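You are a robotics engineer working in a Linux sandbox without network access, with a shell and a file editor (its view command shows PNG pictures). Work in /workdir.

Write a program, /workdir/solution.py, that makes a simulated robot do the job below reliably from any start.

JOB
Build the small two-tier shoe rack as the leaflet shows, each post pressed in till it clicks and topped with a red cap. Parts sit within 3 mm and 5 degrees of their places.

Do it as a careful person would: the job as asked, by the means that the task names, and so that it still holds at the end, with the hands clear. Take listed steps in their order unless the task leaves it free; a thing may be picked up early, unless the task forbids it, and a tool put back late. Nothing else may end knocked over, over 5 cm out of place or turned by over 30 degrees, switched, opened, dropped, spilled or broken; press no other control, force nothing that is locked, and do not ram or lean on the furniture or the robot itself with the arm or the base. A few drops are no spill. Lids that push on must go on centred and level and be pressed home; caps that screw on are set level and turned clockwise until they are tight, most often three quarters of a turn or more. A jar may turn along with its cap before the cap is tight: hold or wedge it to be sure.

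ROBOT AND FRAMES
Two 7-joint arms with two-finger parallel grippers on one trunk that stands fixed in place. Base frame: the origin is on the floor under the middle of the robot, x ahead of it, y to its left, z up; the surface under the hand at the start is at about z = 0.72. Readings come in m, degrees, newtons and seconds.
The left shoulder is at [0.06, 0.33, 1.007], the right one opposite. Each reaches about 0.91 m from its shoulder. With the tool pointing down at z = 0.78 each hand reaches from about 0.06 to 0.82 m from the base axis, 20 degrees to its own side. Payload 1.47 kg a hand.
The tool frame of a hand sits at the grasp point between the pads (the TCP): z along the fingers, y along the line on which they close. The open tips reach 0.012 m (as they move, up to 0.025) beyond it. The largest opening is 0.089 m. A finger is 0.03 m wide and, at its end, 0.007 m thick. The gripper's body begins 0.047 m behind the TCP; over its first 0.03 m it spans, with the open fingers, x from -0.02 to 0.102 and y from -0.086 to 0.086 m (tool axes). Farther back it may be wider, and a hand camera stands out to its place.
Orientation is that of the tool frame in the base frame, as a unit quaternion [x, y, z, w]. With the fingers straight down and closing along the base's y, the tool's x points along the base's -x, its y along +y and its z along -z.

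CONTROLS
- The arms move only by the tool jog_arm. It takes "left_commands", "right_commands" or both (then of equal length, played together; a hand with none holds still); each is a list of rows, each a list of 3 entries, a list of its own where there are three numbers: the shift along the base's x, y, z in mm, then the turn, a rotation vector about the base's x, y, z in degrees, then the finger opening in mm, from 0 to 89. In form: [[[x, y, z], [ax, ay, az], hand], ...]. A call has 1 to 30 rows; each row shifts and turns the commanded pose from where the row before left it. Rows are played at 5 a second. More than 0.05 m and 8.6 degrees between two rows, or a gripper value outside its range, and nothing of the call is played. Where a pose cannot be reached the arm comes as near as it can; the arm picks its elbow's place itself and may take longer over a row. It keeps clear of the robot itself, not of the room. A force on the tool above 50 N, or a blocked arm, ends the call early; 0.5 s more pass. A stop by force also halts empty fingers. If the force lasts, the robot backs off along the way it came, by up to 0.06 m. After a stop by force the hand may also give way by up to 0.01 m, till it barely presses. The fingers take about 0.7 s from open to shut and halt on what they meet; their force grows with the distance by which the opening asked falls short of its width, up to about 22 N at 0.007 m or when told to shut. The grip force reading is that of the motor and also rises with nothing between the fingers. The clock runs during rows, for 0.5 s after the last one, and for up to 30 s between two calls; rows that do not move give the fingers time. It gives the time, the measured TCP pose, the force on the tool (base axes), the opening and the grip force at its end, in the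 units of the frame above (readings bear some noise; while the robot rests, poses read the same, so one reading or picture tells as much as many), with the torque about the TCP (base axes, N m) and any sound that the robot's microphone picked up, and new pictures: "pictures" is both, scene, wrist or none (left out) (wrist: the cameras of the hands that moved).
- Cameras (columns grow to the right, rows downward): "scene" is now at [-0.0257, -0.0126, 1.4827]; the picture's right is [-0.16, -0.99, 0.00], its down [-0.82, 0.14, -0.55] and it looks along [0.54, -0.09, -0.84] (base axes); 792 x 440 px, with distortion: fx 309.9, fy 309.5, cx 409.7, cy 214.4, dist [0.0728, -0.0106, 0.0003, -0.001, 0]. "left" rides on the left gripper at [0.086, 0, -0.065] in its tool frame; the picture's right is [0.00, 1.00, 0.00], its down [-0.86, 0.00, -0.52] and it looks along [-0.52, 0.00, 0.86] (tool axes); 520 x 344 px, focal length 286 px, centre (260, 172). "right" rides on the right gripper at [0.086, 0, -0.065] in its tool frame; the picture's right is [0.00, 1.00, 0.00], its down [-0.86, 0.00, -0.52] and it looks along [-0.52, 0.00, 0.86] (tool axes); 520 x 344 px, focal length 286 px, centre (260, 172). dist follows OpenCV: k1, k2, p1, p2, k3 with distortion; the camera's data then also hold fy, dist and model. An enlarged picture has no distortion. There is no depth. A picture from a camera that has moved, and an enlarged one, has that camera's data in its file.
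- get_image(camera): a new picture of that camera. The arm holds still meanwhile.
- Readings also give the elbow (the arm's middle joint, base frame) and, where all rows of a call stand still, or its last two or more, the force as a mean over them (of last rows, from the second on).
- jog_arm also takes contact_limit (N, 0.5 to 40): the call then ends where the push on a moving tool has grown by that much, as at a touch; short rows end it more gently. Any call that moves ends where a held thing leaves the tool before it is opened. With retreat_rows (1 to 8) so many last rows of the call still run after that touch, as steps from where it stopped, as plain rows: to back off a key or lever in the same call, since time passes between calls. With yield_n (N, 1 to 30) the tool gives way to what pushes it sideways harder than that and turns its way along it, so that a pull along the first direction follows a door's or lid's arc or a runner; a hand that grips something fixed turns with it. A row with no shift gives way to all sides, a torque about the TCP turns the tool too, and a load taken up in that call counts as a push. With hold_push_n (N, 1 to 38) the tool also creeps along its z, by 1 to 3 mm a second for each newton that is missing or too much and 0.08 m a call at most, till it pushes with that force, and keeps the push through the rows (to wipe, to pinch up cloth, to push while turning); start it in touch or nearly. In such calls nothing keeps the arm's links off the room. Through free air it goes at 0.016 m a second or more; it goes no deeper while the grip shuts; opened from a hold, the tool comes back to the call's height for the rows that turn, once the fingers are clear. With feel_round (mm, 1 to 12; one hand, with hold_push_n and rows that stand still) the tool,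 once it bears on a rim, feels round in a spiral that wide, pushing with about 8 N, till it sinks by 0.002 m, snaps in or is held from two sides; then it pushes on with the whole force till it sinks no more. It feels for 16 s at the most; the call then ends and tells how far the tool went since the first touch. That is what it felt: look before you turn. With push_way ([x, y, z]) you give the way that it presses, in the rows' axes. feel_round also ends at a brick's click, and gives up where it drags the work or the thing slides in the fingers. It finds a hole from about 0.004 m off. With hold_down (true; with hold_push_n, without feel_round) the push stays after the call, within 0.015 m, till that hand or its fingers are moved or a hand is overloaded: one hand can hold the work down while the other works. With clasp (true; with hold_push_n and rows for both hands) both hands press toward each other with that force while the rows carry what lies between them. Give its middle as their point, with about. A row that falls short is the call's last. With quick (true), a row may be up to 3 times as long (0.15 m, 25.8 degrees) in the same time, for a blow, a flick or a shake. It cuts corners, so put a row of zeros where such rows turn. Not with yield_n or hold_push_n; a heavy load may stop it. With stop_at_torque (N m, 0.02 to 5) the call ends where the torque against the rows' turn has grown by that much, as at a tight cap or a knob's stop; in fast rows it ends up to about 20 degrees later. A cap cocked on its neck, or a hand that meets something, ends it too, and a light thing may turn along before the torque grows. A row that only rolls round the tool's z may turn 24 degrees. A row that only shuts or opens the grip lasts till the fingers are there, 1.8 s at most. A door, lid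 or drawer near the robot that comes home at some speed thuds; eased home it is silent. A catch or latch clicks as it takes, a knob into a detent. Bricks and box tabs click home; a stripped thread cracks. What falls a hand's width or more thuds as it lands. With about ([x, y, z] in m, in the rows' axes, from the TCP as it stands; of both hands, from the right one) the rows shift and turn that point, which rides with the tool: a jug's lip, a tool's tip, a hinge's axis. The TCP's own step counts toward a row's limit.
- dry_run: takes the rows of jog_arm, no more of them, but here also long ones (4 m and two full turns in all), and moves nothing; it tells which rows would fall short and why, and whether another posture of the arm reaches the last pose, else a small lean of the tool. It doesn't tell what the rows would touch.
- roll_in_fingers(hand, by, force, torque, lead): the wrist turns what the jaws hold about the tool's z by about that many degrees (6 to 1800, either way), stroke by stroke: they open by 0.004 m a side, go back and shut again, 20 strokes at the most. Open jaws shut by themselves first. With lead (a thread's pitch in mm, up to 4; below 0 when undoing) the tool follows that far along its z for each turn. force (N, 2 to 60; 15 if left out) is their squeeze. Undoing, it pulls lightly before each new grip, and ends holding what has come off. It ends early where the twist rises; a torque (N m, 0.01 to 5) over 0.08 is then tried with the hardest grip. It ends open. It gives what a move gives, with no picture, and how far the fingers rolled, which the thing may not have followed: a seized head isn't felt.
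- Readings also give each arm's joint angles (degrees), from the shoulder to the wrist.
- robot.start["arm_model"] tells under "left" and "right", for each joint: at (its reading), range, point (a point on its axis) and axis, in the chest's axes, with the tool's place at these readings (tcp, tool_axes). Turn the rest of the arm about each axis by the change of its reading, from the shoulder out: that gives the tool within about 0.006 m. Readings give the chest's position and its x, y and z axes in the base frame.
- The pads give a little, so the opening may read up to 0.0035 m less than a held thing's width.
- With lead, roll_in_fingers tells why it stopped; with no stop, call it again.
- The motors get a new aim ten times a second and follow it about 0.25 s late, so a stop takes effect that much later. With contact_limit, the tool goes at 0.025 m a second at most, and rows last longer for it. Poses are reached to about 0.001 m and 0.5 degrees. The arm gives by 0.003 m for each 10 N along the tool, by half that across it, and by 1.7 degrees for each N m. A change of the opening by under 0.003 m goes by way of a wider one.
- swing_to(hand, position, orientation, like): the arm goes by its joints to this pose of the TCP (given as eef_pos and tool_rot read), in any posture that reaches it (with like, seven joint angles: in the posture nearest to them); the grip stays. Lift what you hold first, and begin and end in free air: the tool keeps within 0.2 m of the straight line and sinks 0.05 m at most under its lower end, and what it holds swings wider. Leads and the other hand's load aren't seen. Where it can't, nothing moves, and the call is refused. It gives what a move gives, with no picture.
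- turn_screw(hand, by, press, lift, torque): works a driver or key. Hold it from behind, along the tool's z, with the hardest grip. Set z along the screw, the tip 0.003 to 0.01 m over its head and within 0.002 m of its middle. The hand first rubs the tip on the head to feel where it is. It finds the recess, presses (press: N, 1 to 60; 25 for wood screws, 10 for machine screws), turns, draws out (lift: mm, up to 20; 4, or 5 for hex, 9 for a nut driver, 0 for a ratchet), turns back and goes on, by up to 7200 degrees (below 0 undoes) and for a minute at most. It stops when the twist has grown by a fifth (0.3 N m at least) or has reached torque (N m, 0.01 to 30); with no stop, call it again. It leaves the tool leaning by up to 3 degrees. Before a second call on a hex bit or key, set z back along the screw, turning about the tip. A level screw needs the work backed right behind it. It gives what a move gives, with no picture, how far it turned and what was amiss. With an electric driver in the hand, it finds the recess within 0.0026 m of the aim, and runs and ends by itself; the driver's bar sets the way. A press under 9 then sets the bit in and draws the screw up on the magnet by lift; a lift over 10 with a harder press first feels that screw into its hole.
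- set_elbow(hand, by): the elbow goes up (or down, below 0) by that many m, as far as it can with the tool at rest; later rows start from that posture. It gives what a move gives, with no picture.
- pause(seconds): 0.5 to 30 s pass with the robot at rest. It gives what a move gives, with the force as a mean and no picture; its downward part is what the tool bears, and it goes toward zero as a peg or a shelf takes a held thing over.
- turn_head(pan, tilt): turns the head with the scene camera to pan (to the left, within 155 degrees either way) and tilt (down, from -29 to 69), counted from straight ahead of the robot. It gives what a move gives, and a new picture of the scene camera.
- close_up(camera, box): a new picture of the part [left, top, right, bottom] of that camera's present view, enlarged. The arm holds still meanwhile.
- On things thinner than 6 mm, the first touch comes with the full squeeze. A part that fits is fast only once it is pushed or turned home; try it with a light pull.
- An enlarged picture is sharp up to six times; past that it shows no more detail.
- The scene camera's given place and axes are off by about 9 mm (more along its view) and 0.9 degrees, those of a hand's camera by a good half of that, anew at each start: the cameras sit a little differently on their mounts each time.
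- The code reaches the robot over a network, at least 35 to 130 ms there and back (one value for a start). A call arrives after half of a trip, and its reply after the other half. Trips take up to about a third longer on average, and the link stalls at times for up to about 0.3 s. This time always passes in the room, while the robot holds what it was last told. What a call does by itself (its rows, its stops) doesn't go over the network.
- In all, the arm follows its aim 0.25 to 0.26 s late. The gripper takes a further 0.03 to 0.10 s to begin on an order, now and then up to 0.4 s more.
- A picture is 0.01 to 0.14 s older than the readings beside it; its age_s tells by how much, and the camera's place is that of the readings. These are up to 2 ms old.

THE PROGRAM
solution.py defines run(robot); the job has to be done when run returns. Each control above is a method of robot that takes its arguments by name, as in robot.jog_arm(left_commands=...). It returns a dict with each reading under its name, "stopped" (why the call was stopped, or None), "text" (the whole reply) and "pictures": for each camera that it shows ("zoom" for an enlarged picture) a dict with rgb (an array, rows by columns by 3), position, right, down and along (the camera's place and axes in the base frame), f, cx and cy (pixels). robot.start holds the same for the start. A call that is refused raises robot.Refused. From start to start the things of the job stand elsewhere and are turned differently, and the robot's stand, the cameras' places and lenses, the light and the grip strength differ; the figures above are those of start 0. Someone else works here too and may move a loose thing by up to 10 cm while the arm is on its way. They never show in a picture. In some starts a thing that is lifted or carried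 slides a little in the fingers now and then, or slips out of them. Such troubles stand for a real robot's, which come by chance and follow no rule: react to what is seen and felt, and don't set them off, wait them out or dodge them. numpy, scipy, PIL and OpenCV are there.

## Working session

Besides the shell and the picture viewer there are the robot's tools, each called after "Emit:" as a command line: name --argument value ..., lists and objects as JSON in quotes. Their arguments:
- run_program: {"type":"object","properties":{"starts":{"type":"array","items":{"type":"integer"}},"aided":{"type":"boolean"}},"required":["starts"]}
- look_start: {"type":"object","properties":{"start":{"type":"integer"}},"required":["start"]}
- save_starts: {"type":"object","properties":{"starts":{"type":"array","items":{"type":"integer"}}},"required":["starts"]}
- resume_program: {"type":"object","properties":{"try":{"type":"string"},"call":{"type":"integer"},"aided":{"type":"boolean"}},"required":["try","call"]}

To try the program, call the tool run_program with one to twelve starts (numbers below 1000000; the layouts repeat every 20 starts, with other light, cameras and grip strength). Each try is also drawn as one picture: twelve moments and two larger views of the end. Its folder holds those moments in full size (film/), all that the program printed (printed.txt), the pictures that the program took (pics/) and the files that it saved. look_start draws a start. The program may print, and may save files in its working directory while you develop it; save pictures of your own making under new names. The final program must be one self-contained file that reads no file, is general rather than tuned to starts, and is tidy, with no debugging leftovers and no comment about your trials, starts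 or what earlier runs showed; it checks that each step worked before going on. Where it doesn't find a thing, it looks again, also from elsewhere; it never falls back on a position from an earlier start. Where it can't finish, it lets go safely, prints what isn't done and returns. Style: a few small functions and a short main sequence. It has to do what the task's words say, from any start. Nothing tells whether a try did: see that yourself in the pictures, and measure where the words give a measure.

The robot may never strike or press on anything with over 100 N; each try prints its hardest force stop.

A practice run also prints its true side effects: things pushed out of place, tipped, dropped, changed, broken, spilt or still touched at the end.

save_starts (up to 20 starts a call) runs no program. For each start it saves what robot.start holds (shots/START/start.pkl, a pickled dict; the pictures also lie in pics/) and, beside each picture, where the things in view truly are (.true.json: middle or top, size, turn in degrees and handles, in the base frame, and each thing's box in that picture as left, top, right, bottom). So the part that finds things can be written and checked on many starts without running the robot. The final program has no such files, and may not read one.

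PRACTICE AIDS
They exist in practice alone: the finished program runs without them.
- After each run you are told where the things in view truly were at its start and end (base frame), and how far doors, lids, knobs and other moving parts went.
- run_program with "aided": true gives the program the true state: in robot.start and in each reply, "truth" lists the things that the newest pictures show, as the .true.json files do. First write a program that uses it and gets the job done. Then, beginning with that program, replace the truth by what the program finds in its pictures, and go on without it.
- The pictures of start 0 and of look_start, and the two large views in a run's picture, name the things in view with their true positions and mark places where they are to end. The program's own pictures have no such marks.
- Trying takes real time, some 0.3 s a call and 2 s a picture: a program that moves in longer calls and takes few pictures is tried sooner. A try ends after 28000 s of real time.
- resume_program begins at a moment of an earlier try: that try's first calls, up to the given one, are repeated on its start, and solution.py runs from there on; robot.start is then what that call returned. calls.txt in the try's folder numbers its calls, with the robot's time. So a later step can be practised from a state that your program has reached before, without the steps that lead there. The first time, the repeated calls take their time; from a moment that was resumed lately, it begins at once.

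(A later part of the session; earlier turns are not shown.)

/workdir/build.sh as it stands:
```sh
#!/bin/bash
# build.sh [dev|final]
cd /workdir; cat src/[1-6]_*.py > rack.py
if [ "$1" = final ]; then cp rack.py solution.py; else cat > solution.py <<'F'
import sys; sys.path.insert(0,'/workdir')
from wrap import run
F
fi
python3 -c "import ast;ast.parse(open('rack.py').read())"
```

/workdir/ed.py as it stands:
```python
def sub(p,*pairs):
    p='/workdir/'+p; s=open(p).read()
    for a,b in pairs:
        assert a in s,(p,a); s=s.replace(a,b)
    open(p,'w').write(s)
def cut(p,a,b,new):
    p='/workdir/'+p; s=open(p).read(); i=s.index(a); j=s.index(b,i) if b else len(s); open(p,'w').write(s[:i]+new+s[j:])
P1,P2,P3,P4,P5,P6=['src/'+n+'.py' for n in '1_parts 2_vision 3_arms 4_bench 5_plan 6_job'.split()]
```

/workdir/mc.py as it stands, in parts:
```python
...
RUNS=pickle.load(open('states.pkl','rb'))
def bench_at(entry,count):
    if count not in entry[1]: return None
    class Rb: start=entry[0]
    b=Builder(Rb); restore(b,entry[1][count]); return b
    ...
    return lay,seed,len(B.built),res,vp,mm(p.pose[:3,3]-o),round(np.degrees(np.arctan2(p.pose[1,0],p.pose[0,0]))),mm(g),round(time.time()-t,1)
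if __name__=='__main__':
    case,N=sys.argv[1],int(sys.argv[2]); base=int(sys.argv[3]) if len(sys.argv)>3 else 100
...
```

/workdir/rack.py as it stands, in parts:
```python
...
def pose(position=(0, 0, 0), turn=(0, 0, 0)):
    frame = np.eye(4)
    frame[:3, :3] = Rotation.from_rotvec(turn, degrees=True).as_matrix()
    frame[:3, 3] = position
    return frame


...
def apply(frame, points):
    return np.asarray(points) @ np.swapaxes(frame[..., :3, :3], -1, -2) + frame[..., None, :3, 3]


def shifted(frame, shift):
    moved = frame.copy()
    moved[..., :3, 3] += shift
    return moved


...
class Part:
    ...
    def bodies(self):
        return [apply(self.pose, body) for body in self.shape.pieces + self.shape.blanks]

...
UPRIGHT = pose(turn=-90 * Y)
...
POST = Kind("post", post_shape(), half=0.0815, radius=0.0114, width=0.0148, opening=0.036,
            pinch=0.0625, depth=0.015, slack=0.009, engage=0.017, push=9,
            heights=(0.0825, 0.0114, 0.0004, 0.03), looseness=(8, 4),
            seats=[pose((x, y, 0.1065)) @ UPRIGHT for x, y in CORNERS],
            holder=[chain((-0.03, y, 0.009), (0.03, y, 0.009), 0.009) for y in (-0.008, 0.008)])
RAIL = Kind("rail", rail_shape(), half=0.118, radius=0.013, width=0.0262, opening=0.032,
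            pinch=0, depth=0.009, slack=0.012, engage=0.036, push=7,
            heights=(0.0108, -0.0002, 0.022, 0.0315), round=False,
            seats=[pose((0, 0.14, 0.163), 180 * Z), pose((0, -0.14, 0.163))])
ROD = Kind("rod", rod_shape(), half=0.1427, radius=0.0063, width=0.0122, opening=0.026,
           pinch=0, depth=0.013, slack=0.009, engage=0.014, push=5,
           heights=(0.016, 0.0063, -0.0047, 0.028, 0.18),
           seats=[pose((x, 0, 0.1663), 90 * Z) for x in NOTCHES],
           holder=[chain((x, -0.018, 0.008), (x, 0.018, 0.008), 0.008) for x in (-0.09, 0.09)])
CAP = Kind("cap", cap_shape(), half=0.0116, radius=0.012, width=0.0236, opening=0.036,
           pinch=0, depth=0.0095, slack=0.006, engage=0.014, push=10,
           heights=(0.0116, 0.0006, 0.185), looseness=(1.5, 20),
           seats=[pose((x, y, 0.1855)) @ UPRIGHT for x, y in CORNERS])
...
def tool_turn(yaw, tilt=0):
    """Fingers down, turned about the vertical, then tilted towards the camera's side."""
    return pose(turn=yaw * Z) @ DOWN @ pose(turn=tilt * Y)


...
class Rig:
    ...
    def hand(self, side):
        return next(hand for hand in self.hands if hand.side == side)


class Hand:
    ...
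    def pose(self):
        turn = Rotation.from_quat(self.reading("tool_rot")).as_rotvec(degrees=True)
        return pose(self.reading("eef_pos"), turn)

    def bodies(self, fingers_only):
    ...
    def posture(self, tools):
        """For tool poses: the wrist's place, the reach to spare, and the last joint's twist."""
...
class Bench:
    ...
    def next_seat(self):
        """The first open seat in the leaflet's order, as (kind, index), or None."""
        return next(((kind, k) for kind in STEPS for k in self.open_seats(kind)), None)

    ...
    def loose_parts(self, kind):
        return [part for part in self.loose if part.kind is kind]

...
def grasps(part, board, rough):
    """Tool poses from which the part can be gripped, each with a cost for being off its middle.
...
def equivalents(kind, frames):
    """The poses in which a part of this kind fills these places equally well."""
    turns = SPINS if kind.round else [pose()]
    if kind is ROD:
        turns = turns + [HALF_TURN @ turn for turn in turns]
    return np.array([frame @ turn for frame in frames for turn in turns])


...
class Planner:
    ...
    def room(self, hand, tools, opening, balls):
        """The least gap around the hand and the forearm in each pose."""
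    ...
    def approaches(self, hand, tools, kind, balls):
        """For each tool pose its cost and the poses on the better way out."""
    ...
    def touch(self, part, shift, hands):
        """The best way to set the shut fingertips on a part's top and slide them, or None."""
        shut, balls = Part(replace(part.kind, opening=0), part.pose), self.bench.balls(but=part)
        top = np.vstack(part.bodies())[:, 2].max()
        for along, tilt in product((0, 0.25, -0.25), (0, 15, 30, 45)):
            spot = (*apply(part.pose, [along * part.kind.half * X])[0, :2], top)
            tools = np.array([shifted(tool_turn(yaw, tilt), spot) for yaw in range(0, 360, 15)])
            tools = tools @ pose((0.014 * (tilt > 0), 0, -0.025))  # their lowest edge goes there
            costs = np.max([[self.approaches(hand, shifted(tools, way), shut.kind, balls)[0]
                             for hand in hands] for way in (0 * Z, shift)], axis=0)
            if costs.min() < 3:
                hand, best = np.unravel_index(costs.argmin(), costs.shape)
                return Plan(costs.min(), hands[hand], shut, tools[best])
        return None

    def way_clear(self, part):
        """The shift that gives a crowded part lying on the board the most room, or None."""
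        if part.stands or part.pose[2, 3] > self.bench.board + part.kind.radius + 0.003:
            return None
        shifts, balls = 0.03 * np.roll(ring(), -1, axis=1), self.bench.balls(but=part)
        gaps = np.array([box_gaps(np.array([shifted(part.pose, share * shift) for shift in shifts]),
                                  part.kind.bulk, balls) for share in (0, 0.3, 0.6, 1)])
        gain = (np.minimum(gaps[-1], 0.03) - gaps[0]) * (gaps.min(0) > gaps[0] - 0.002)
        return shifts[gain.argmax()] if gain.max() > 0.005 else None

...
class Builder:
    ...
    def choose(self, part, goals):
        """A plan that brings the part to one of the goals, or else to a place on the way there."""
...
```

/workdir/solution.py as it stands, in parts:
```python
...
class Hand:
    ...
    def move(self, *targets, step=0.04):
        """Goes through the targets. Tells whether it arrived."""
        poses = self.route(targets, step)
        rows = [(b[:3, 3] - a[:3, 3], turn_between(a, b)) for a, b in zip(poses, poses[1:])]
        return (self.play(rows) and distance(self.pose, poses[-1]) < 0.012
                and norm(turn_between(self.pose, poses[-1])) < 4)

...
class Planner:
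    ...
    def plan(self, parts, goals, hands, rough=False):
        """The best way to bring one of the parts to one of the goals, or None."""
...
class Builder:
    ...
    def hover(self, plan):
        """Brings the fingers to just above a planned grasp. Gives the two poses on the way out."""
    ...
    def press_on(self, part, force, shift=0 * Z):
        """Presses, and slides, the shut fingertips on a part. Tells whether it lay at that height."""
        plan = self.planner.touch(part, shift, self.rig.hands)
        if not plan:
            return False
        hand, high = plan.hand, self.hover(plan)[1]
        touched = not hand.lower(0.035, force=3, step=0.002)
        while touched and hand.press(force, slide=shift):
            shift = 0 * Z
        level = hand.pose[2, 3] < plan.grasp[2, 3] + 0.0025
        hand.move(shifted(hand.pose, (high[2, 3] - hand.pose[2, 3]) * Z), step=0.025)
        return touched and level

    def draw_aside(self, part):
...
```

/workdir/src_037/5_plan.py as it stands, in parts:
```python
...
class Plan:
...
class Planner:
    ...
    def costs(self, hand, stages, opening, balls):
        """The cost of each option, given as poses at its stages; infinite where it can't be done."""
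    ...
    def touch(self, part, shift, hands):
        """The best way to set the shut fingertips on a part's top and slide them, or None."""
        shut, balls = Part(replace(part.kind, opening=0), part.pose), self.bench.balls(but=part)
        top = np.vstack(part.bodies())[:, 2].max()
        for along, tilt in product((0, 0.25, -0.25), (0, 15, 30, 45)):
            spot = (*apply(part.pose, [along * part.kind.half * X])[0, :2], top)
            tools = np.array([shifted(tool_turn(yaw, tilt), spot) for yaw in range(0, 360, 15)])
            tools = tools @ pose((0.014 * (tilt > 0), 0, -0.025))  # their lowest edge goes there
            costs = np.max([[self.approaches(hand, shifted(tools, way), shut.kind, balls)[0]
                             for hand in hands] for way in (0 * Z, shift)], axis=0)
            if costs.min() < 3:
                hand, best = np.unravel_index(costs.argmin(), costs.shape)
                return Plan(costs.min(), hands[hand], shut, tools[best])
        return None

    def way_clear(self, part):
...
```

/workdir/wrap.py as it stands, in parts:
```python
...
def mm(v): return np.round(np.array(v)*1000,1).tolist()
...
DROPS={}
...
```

View /workdir/m.jpg

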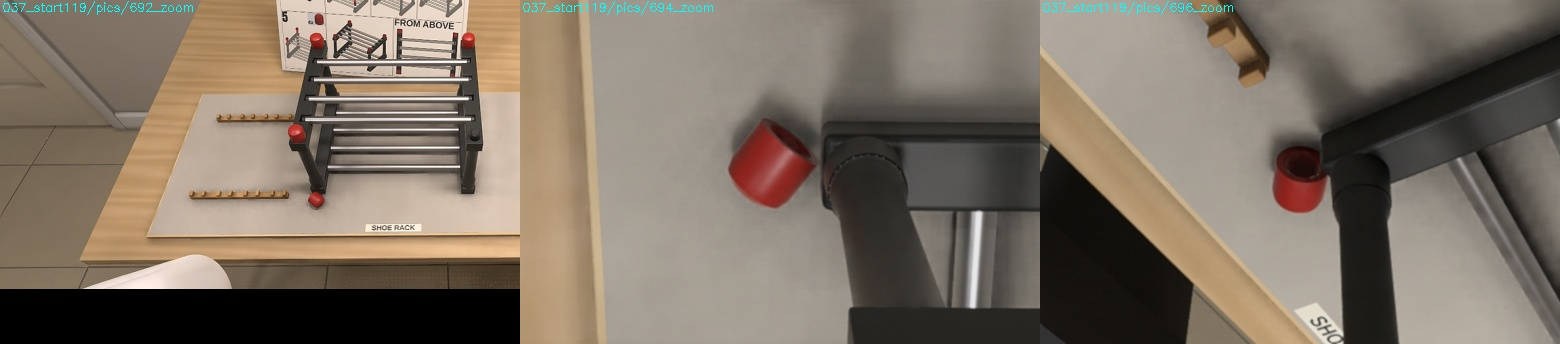

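```bash
cd /workdir; cat > t36.py <<'F'
from mc import *
def case(lay,dx,dy,yaw,count=13,stance=None):
    b=bench_at(RUNS[lay],count) or bench_at(RUNS[lay],12); B=b.bench; p=B.loose_parts(CAP)[0]
    p.pose=shifted(pose(turn=yaw*Z) if stance is None else stance,B.rack[:3,3]+(dx,dy,.012)); return b,p
if __name__=='__main__':
    b,p=case(19,-.134,.14,55); B=b.bench; P=b.planner; print(B.rack[:3,3])
    sh=P.way_clear(p); print(sh)
    shut, balls = Part(replace(p.kind, opening=0), p.pose), B.balls(but=p); top=np.vstack(p.bodies())[:,2].max()
    for tilt in (0,15,30,45,-15,-30):
        tools=np.array([shifted(tool_turn(yaw,tilt),(*p.pose[:2,3],top)) for yaw in range(0,360,30)])@pose((0.014*np.sign(tilt),0,-0.025))
        for h in b.rig.hands:
            print(tilt,h.side,np.round(P.approaches(h,tools,shut.kind,balls)[0],1).tolist())
        h=b.rig.hands[0]; print('    room',np.round(1000*P.room(h,tools,0,balls)).astype(int).tolist(),'spare',np.round(1000*h.posture(tools)[1]).astype(int).tolist())
F
python3 t36.py
```

```text
[0.4695885  0.0708386  0.73067333]
[-0.02897777  0.00776457  0.        ]
0 left [inf, inf, inf, inf, inf, inf, inf, inf, inf, inf, inf, inf]
0 right [inf, inf, inf, inf, inf, inf, inf, inf, inf, inf, inf, inf]
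    room [-28, -31, -42, -42, -40, -30, -28, -31, -42, -42, -40, -30] spare [423, 423, 423, 423, 423, 423, 423, 423, 423, 423, 423, 423]
15 left [inf, inf, inf, inf, inf, inf, inf, inf, inf, inf, inf, inf]
15 right [inf, inf, inf, inf, inf, inf, inf, inf, inf, inf, inf, inf]
    room [-53, -49, -41, -28, -20, -24, -37, -23, -20, -29, -42, -50] spare [367, 384, 411, 442, 466, 478, 473, 454, 425, 396, 373, 363]
30 left [inf, inf, inf, inf, inf, inf, inf, inf, inf, inf, inf, inf]
30 right [inf, inf, inf, inf, inf, inf, inf, inf, inf, inf, inf, inf]
    room [-43, -36, -25, -18, -20, -28, -37, -26, -19, -18, -33, -40] spare [297, 331, 384, 449, 504, 527, 519, 476, 412, 352, 309, 290]
45 left [inf, inf, inf, inf, inf, inf, inf, inf, inf, inf, inf, inf]
45 right [inf, inf, inf, inf, inf, inf, inf, inf, inf, inf, inf, inf]
    room [-53, -26, -19, -16, -20, -40, -45, -40, -19, -16, -47, -48] spare [230, 275, 347, 436, 518, 529, 534, 476, 385, 304, 246, 220]
-15 left [inf, inf, inf, inf, inf, inf, inf, inf, inf, inf, inf, inf]
-15 right [inf, inf, inf, inf, inf, inf, inf, inf, inf, inf, inf, inf]
    room [-26, -21, -20, -29, -42, -50, -53, -49, -41, -28, -20, -23] spare [473, 454, 425, 396, 373, 363, 367, 384, 411, 442, 466, 478]
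-30 left [inf, inf, inf, inf, inf, inf, inf, inf, inf, inf, inf, inf]
-30 right [inf, inf, inf, inf, inf, inf, inf, inf, inf, inf, inf, inf]
    room [-6, -5, -10, -18, -33, -40, -43, -36, -25, -18, -9, -6] spare [519, 476, 412, 352, 309, 290, 297, 331, 384, 449, 504, 527]
```

```bash
cd /workdir; cat > t37.py <<'F'
"""t37.py case N: parts dropped round the rack: plan, drag or neither."""
from mc import *
def job2(a):
    case,seed=a; rng=np.random.default_rng(seed); lay=list(RUNS)[seed%len(RUNS)]
    kind,counts={'lcap':(CAP,(10,12,13)),'scap':(CAP,(10,12,13)),'ucap':(CAP,(10,13)),'lpost':(POST,(1,2,3)),'rod':(ROD,(6,8,9)),'rail':(RAIL,(4,5))}[case]
    b=bench_at(RUNS[lay],counts[rng.integers(len(counts))])
    if b is None: return None
    B=b.bench; p=B.loose_parts(kind)[0]; o=B.rack[:3,3]
    for _ in range(2000):
        xy=rng.uniform((-.2,-.24),(.135,.24))
        if abs(xy[0])<.075 and abs(xy[1])<.15: continue
        T={'scap':UPRIGHT,'ucap':inv(UPRIGHT)}.get(case,pose(turn=rng.uniform(0,360)*Z))
        p.pose=shifted(T,(*(xy+o[:2]),B.board+(0.0108 if kind is RAIL else kind.radius)))
        mine,oth=p.balls(),B.balls(but=p); g=(norm(mine[:,None,:3]-oth[:,:3],axis=-1)-mine[:,None,3]-oth[:,3]).min()
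        if 0<g<.025: break
    t=time.time(); out=[]; start=mm(xy)+[round(np.degrees(np.arctan2(p.pose[1,0],p.pose[0,0])))]
    def press(b,part,force,shift=0*Z):
        pl=b.planner.touch(part,shift,b.rig.hands); out.append('drag' if pl else 'notouch')
        if pl: part.pose=shifted(part.pose,shift*.8)
    Builder.press_on=press
    for k in range(4):
        n=len(out)
        try: pl,via=b.choose(p,equivalents(kind,[B.rack@kind.seats[B.next_seat()[1]]])); out.append('plan'); break
        except Setback:
            B.loose.append(p)
            if len(out)==n: out.append('noway')
            if out[-1]!='drag': break
    return lay,len(B.built),start,out,round(time.time()-t,1)
if __name__=='__main__':
    import collections
    for case in sys.argv[1].split(','):
        with mp.Pool(2) as P: R=[r for r in P.map(job2,[(case,s) for s in range(int(sys.argv[2]))]) if r]
        print(case,dict(collections.Counter('-'.join(r[3]) for r in R)),'tmax',max(r[4] for r in R))
        for r in R:
            if r[3][-1]!='plan' and len(sys.argv)>3: print('   ',r)
F
time python3 t37.py lcap,scap 60 v
```

```text
multiprocessing.pool.RemoteTraceback: 
"""
Traceback (most recent call last):
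  File "/workdir/wrap.py", line 58, in g
    try: r=f(*a,**k)
           ~^^^^^^^^
  File "/workdir/wrap.py", line 58, in g
    try: r=f(*a,**k)
           ~^^^^^^^^
  File "/workdir/rack.py", line 1749, in choose
    raise Setback(f"a {kind.name} lies where the fingers cannot take it")
rack.Setback: a cap lies where the fingers cannot take it

During handling of the above exception, another exception occurred:

Traceback (most recent call last):
  File "/workdir/t37.py", line 23, in job2
    try: pl,via=b.choose(p,equivalents(kind,[B.rack@kind.seats[B.next_seat()[1]]])); out.append('plan'); break
                ~~~~~~~~^^^^^^^^^^^^^^^^^^^^^^^^^^^^^^^^^^^^^^^^^^^^^^^^^^^^^^^^^^^
  File "/workdir/wrap.py", line 60, in g
    if always: always(*a,**k)
               ~~~~~~^^^^^^^^
  File "/workdir/wrap.py", line 87, in <lambda>
    hook(Builder,'choose',None,None,lambda b,p,*a:log('  ',desc(p.pose),LAST['seen']))
                                                                        ~~~~^^^^^^^^
KeyError: 'seen'
"""

The above exception was the direct cause of the following exception:

Traceback (most recent call last):
  File "/workdir/t37.py", line 32, in <module>
    with mp.Pool(2) as P: R=[r for r in P.map(job2,[(case,s) for s in range(int(sys.argv[2]))]) if r]
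                                        ~~~~~^^^^^^^^^^^^^^^^^^^^^^^^^^^^^^^^^^^^^^^^^^^^^^^^^^
KeyError: 'seen'

real	1m34.818s
user	2m51.972s
sys	0m5.506s
```

```bash
cd /workdir; sed -i "s/^def job2(a):/LAST['seen']=''\ndef job2(a):/" t37.py; time python3 t37.py lcap,scap 40 v
```

```text
lcap {'plan': 16, 'notouch': 19, 'drag-plan': 3, 'drag-noway': 1, 'noway': 1} tmax 20.9
    (5, 12, [118.4, -170.8, -18], ['notouch'], 10.6)
    (1, 13, [109.6, -14.0, -110], ['notouch'], 12.3)
    (9, 12, [130.8, 63.7, -117], ['notouch'], 6.4)
    (11, 13, [-99.4, 179.3, 2], ['notouch'], 14.3)
    (12, 13, [91.4, -52.3, 158], ['notouch'], 13.1)
    (13, 12, [-103.9, 49.5, -80], ['notouch'], 10.8)
    (14, 13, [-130.4, 157.7, 54], ['notouch'], 13.3)
    (6, 13, [-89.1, 196.1, 168], ['drag', 'noway'], 20.9)
    (8, 13, [-80.0, 173.8, 126], ['notouch'], 13.5)
    (5, 12, [110.2, -108.5, 22], ['notouch'], 10.7)
    (1, 13, [-45.5, -181.6, -172], ['notouch'], 14.2)
    (18, 10, [-58.2, -186.0, -15], ['notouch'], 12.2)
    (4, 10, [14.9, -178.3, 41], ['notouch'], 12.6)
    (9, 12, [-9.2, 179.6, 31], ['notouch'], 8.8)
    (13, 10, [-94.9, -181.8, 116], ['notouch'], 10.7)
    (15, 13, [-111.2, -178.0, 7], ['notouch'], 14.4)
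    (16, 10, [-116.2, 69.2, -35], ['noway'], 7.8)
    (17, 12, [-104.6, -94.9, 7], ['notouch'], 13.6)
    (19, 13, [-91.8, 89.6, -10], ['notouch'], 15.1)
    (6, 13, [-129.8, -119.5, 89], ['notouch'], 16.5)
    (18, 13, [-19.3, -174.8, 110], ['notouch'], 14.3)
scap {'plan': 34, 'noway': 6} tmax 36.6
    (1, 13, [96.3, 86.3, 0], ['noway'], 19.0)
    (12, 13, [91.4, -52.3, 0], ['noway'], 26.9)
    (6, 13, [82.7, 26.5, 0], ['noway'], 26.5)
    (5, 12, [110.2, -108.5, 0], ['noway'], 19.7)
    (3, 13, [106.5, -53.0, 0], ['noway'], 23.2)
    (19, 13, [-91.8, 89.6, 0], ['noway'], 28.8)
real	7m34.722s
user	13m30.606s
sys	0m42.563s
```

```bash
cd /workdir; cat > e.py <<'F'
from ed import *
sub(P5,('''        for along, tilt in product((0, 0.25, -0.25), (0, 15, 30, 45)):
            spot = (*apply(part.pose, [along * part.kind.half * X])[0, :2], top)
            tools = np.array([shifted(tool_turn(yaw, tilt), spot) for yaw in range(0, 360, 15)])
            tools = tools @ pose((0.014 * (tilt > 0), 0, -0.025))  # their lowest edge goes there
''','''        for along, lean in product((0, 0.25, -0.25), (0, 15, 30, 45)):
            spot = (*apply(part.pose, [along * part.kind.half * X])[0, :2], top)
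            tools = np.array([shifted(tool_turn(yaw) @ pose(turn=lean * axis), spot)
                              for yaw in range(0, 360, 15) for axis in (Y, -Y, X, -X)])
            tools = np.array([tool @ pose(np.sign(tool[2, :3].round(3)) * (0.014, 0.007, 0.025))
                              for tool in tools])  # the fingertips' lowest edge goes there
'''),
('''        if part.stands or part.pose[2, 3] > self.bench.board + part.kind.radius + 0.003:''','''        if part.pose[2, 3] > self.bench.board + part.kind.radius + 0.003:'''),
('np.minimum(gaps[-1], 0.03) - gaps[0]','np.minimum(gaps[-1], 0.065) - gaps[0]'))
F
python3 e.py; ./build.sh dev; cat > t38.py <<'F'
from t36 import *
C=[(5,12,[118.4,-170.8,-18]),(1,13,[109.6,-14.0,-110]),(9,12,[130.8,63.7,-117]),(11,13,[-99.4,179.3,2]),(12,13,[91.4,-52.3,158]),(13,12,[-103.9,49.5,-80]),(14,13,[-130.4,157.7,54]),(6,13,[-89.1,196.1,168]),(8,13,[-80.0,173.8,126]),(5,12,[110.2,-108.5,22]),(1,13,[-45.5,-181.6,-172]),(18,10,[-58.2,-186.0,-15]),(4,10,[14.9,-178.3,41]),(9,12,[-9.2,179.6,31]),(13,10,[-94.9,-181.8,116]),(15,13,[-111.2,-178.0,7]),(16,10,[-116.2,69.2,-35]),(17,12,[-104.6,-94.9,7]),(19,13,[-91.8,89.6,-10]),(6,13,[-129.8,-119.5,89]),(18,13,[-19.3,-174.8,110]),(19,13,[-134,140,55])]
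def one(c):
    lay,n,(x,y,yaw)=c; b,p=case(lay,x/1000,y/1000,yaw,n); t=time.time(); out=[]; B=b.bench
    for k in range(4):
        sh=b.planner.way_clear(p); pl=sh is not None and b.planner.touch(p,sh,b.rig.hands)
        out.append('noway' if sh is None else f'{mm(sh[:2])} '+(f'{pl.hand.side[0]} {pl.cost:.1f} {tool(pl.grasp)}' if pl else 'notouch'))
        if not pl: break
        p.pose=shifted(p.pose,.8*sh)
        if min(b.planner.approaches(h,grasps(p,B.board,True)[0],CAP,B.balls(but=p))[0].min() for h in b.rig.hands)<5: out.append('GRIP'); break
    return c,out,round(time.time()-t,1)
if __name__=='__main__':
    with mp.Pool(2) as P:
        for r in P.imap(one,C): print(*r,flush=True)
F
time python3 t38.py
```

```text
(5, 12, [118.4, -170.8, -18]) ['[-21.2, -21.2] r 1.8 yaw15 tilt-0 roll45', '[-15.0, -26.0] r 0.9 yaw90 tilt-30', '[-21.2, -21.2] r 0.6 yaw90 tilt-15', 'GRIP'] 9.6
(1, 13, [109.6, -14.0, -110]) ['[15.0, 26.0] notouch'] 17.1
(9, 12, [130.8, 63.7, -117]) ['[-7.8, -29.0] notouch'] 5.1
(11, 13, [-99.4, 179.3, 2]) ['[26.0, 15.0] l 1.7 yaw255 tilt-30', '[21.2, 21.2] l 0.8 yaw180 tilt-0 roll30', '[21.2, 21.2] l 0.5 yaw180 tilt-0 roll15', 'GRIP'] 14.7
(12, 13, [91.4, -52.3, 158]) ['[30.0, 0.0] notouch'] 22.4
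(13, 12, [-103.9, 49.5, -80]) ['[-30.0, 0.0] l 0.9 yaw90 tilt-0 roll-30', '[-30.0, 0.0] l 0.5 yaw90 tilt-0 roll-15', 'GRIP'] 8.9
(14, 13, [-130.4, 157.7, 54]) ['[-29.0, 7.8] r 1.6 yaw225 tilt-0 roll45', 'GRIP'] 7.4
(6, 13, [-89.1, 196.1, 168]) ['[29.0, 7.8] l 0.8 yaw195 tilt-0 roll30', '[21.2, 21.2] l 1.3 yaw180 tilt-0 roll15', 'GRIP'] 9.6
(8, 13, [-80.0, 173.8, 126]) ['[15.0, 26.0] l 1.0 yaw270 tilt-30', 'GRIP'] 5.8
(5, 12, [110.2, -108.5, 22]) ['[0.0, 30.0] notouch'] 13.8
(1, 13, [-45.5, -181.6, -172]) ['[-0.0, -30.0] r 0.9 yaw90 tilt-30', '[-7.8, -29.0] r 0.8 yaw180 tilt-0 roll-15', 'GRIP'] 9.4
(18, 10, [-58.2, -186.0, -15]) ['[-0.0, -30.0] r 0.9 yaw180 tilt-0 roll-30', 'GRIP'] 5.4
(4, 10, [14.9, -178.3, 41]) ['[-0.0, -30.0] r 0.9 yaw90 tilt-30', 'GRIP'] 5.6
(9, 12, [-9.2, 179.6, 31]) ['[0.0, 30.0] l 1.0 yaw270 tilt-30', 'GRIP'] 3.2
(13, 10, [-94.9, -181.8, 116]) ['[-0.0, -30.0] r 1.5 yaw60 tilt-30', 'GRIP'] 4.4
(15, 13, [-111.2, -178.0, 7]) ['[-0.0, -30.0] l 1.6 yaw45 tilt-30', 'GRIP'] 6.0
(16, 10, [-116.2, 69.2, -35]) ['[-7.8, -29.0] l 2.7 yaw90 tilt-0 roll-15', 'GRIP'] 4.4
(17, 12, [-104.6, -94.9, 7]) ['[-21.2, 21.2] r 2.2 yaw315 tilt-30', 'GRIP'] 6.4
(19, 13, [-91.8, 89.6, -10]) ['[-29.0, -7.8] r 2.3 yaw330 tilt-0 roll45', '[-26.0, -15.0] l 1.0 yaw45 tilt-30', 'GRIP'] 28.4
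(6, 13, [-129.8, -119.5, 89]) ['[-21.2, 21.2] l 1.6 yaw30 tilt-0 roll-45', 'GRIP'] 7.9
(18, 13, [-19.3, -174.8, 110]) ['[-0.0, -30.0] r 1.0 yaw90 tilt-30', 'GRIP'] 5.2
(19, 13, [-134, 140, 55]) ['[-29.0, 7.8] notouch'] 21.7
real	1m57.229s
user	3m15.821s
sys	0m24.951s
```

```bash
cd /workdir; cat > t39.py <<'F'
from t36 import *
b,p=case(19,-.134,.14,55); B=b.bench; P=b.planner; sh=P.way_clear(p)
shut, balls = Part(replace(p.kind, opening=0), p.pose), B.balls(but=p); top=np.vstack(p.bodies())[:,2].max()
for lean in (30,45):
    K=[(yaw,i) for yaw in range(0,360,15) for i in range(4)]
    tools = np.array([shifted(tool_turn(yaw) @ pose(turn=lean * (Y,-Y,X,-X)[i]), (*p.pose[:2,3],top)) for yaw,i in K])
    tools = np.array([t @ pose(np.sign(t[2, :3].round(3)) * (0.014, 0.007, 0.025)) for t in tools])
    for h in b.rig.hands:
        room=P.room(h,tools,0,balls); c0=P.approaches(h,tools,shut.kind,balls)[0]; c1=P.approaches(h,shifted(tools,sh),shut.kind,balls)[0]; sp=h.posture(tools)[1]
        for k in np.argsort(-room)[:5]: print(lean,h.side,tool(tools[k]),'dir',np.round(-tools[k][:2,2],2),'room',mm(room[k]),'spare',mm(sp[k]),round(c0[k],1),round(c1[k],1))
F
python3 t39.py
```

```text
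30 left yaw30 tilt-30 dir [-0.43 -0.25] room -4.5 spare 475.9 inf inf
30 left yaw330 tilt-30 dir [-0.43  0.25] room -5.5 spare 527.4 inf inf
30 left yaw315 tilt-30 dir [-0.35  0.35] room -5.9 spare 520.7 inf inf
30 left yaw0 tilt-30 dir [-0.5 -0. ] room -6.5 spare 519.4 inf inf
30 left yaw45 tilt-30 dir [-0.35 -0.35] room -6.8 spare 444.9 inf 2.0
30 right yaw30 tilt-30 dir [-0.43 -0.25] room -4.5 spare 209.8 inf inf
30 right yaw330 tilt-30 dir [-0.43  0.25] room -5.5 spare 98.4 inf inf
30 right yaw315 tilt-30 dir [-0.35  0.35] room -5.9 spare 66.6 inf 2.3
30 right yaw0 tilt-30 dir [-0.5 -0. ] room -6.5 spare 162.0 inf inf
30 right yaw45 tilt-30 dir [-0.35 -0.35] room -6.8 spare 223.1 inf 2.5
45 left yaw300 tilt-45 dir [-0.35  0.61] room -1.2 spare 517.8 inf inf
45 left yaw60 tilt-45 dir [-0.35 -0.61] room -1.8 spare 385.4 4.0 3.6
45 left yaw210 tilt-0 roll45 dir [-0.35  0.61] room -2.2 spare 517.5 inf inf
45 left yaw30 tilt-0 roll-45 dir [-0.35  0.61] room -2.2 spare 517.5 inf inf
45 left yaw330 tilt-0 roll45 dir [-0.35 -0.61] room -2.4 spare 382.4 inf 1.9
45 right yaw300 tilt-45 dir [-0.35  0.61] room -1.2 spare -8.8 inf inf
45 right yaw60 tilt-45 dir [-0.35 -0.61] room -1.8 spare 263.5 4.6 4.3
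45 right yaw210 tilt-0 roll45 dir [-0.35  0.61] room -2.2 spare -12.6 inf inf
45 right yaw30 tilt-0 roll-45 dir [-0.35  0.61] room -2.2 spare -12.6 inf inf
45 right yaw330 tilt-0 roll45 dir [-0.35 -0.61] room -2.4 spare 266.9 inf 1.9
```

```bash
cd /workdir; cat > e.py <<'F'
from ed import *
sub(P5,('''        top = np.vstack(part.bodies())[:, 2].max()
        for along, lean in product((0, 0.25, -0.25), (0, 15, 30, 45)):
''','''        top, best = np.vstack(part.bodies())[:, 2].max(), None
        for along, lean in product((0,) if part.kind is CAP else (0, 0.25, -0.25), (0, 15, 30, 45)):
'''),
('''            if costs.min() < 3:
                hand, best = np.unravel_index(costs.argmin(), costs.shape)
                return Plan(costs.min(), hands[hand], shut, tools[best])
        return None
''','''            hand, k = np.unravel_index(costs.argmin(), costs.shape)
            if costs.min() < (best.cost if best else np.inf):
                best = Plan(costs.min(), hands[hand], shut, tools[k])
            if costs.min() < 3:
                break
        return best
'''))
F
python3 e.py; ./build.sh dev; sed -n '/def touch/,/def viewpoints/p' src/5_plan.py; cat > t40.py <<'F'
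from t38 import *
with mp.Pool(2) as P:
    for r in P.imap(one,[C[i] for i in (1,2,4,9,21)]): print(*r,flush=True)
F
time python3 t40.py
cat > harness6.py <<'F'
import sys,os; sys.path.insert(0,'/workdir')
import wrap,numpy as np
from wrap import *
s=int(os.getcwd().split('start')[-1]); rng=np.random.default_rng(s+2000)
PH=[(2,.3),(2,.6),(2,1.0),(3,.15),(3,.3),(3,.5),(3,.75),(3,1.0)]
wrap.DROPS['rail']=[(int(rng.integers(2))+1,PH[rng.integers(len(PH))])]
wrap.DROPS['cap']=[(k,PH[rng.integers(6)]) for k in (2,4)]
rack.ATTEMPTS=7
def run(robot): wrap.run(robot)
F
cp harness6.py solution.py
```

```text
    def touch(self, part, shift, hands):
        """The best way to set the shut fingertips on a part's top and slide them, or None."""
        shut, balls = Part(replace(part.kind, opening=0), part.pose), self.bench.balls(but=part)
        top, best = np.vstack(part.bodies())[:, 2].max(), None
        for along, lean in product((0,) if part.kind is CAP else (0, 0.25, -0.25), (0, 15, 30, 45)):
            spot = (*apply(part.pose, [along * part.kind.half * X])[0, :2], top)
            tools = np.array([shifted(tool_turn(yaw) @ pose(turn=lean * axis), spot)
                              for yaw in range(0, 360, 15) for axis in (Y, -Y, X, -X)])
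            tools = np.array([tool @ pose(np.sign(tool[2, :3].round(3)) * (0.014, 0.007, 0.025))
                              for tool in tools])  # the fingertips' lowest edge goes there
            costs = np.max([[self.approaches(hand, shifted(tools, way), shut.kind, balls)[0]
                             for hand in hands] for way in (0 * Z, shift)], axis=0)
            hand, k = np.unravel_index(costs.argmin(), costs.shape)
            if costs.min() < (best.cost if best else np.inf):
                best = Plan(costs.min(), hands[hand], shut, tools[k])
            if costs.min() < 3:
                break
        return best

    def way_clear(self, part):
        """The shift that gives a crowded part lying on the board the most room, or None."""
        if part.pose[2, 3] > self.bench.board + part.kind.radius + 0.003:
            return None
        shifts, balls = 0.03 * np.roll(ring(), -1, axis=1), self.bench.balls(but=part)
        gaps = np.array([box_gaps(np.array([shifted(part.pose, share * shift) for shift in shifts]),
                                  part.kind.bulk, balls) for share in (0, 0.3, 0.6, 1)])
        gain = (np.minimum(gaps[-1], 0.065) - gaps[0]) * (gaps.min(0) > gaps[0] - 0.002)
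        return shifts[gain.argmax()] if gain.max() > 0.005 else None

    def viewpoints(self, hand, point, part=None, standoff=0.3, unlike=()):
(1, 13, [109.6, -14.0, -110]) ['[15.0, 26.0] l 4.1 yaw300 tilt-0 roll-30', 'noway'] 5.6
(9, 12, [130.8, 63.7, -117]) ['[-7.8, -29.0] notouch'] 1.8
(12, 13, [91.4, -52.3, 158]) ['[30.0, 0.0] notouch'] 6.9
(5, 12, [110.2, -108.5, 22]) ['[0.0, 30.0] notouch'] 4.6
(19, 13, [-134, 140, 55]) ['[-29.0, 7.8] l 4.0 yaw60 tilt-45', 'GRIP'] 6.9
real	0m16.156s
user	0m23.226s
sys	0m2.951s
```

```bash
cd /workdir; cat > e.py <<'F'
from ed import *
sub(P6,('''        hand, high = plan.hand, self.hover(plan)[1]
''','''        hand, way_out = plan.hand, self.hover(plan)
'''),
('''        hand.move(shifted(hand.pose, (high[2, 3] - hand.pose[2, 3]) * Z), step=0.025)
        return touched and level
''','''        slid = (hand.pose - plan.grasp)[:3, 3] * (1, 1, 0)
        hand.move(*[shifted(tool, slid) for tool in way_out], step=0.025)
        return touched and level
'''))
F
python3 e.py; ./build.sh dev; cp harness6.py solution.py
```

```text
(no output)
```

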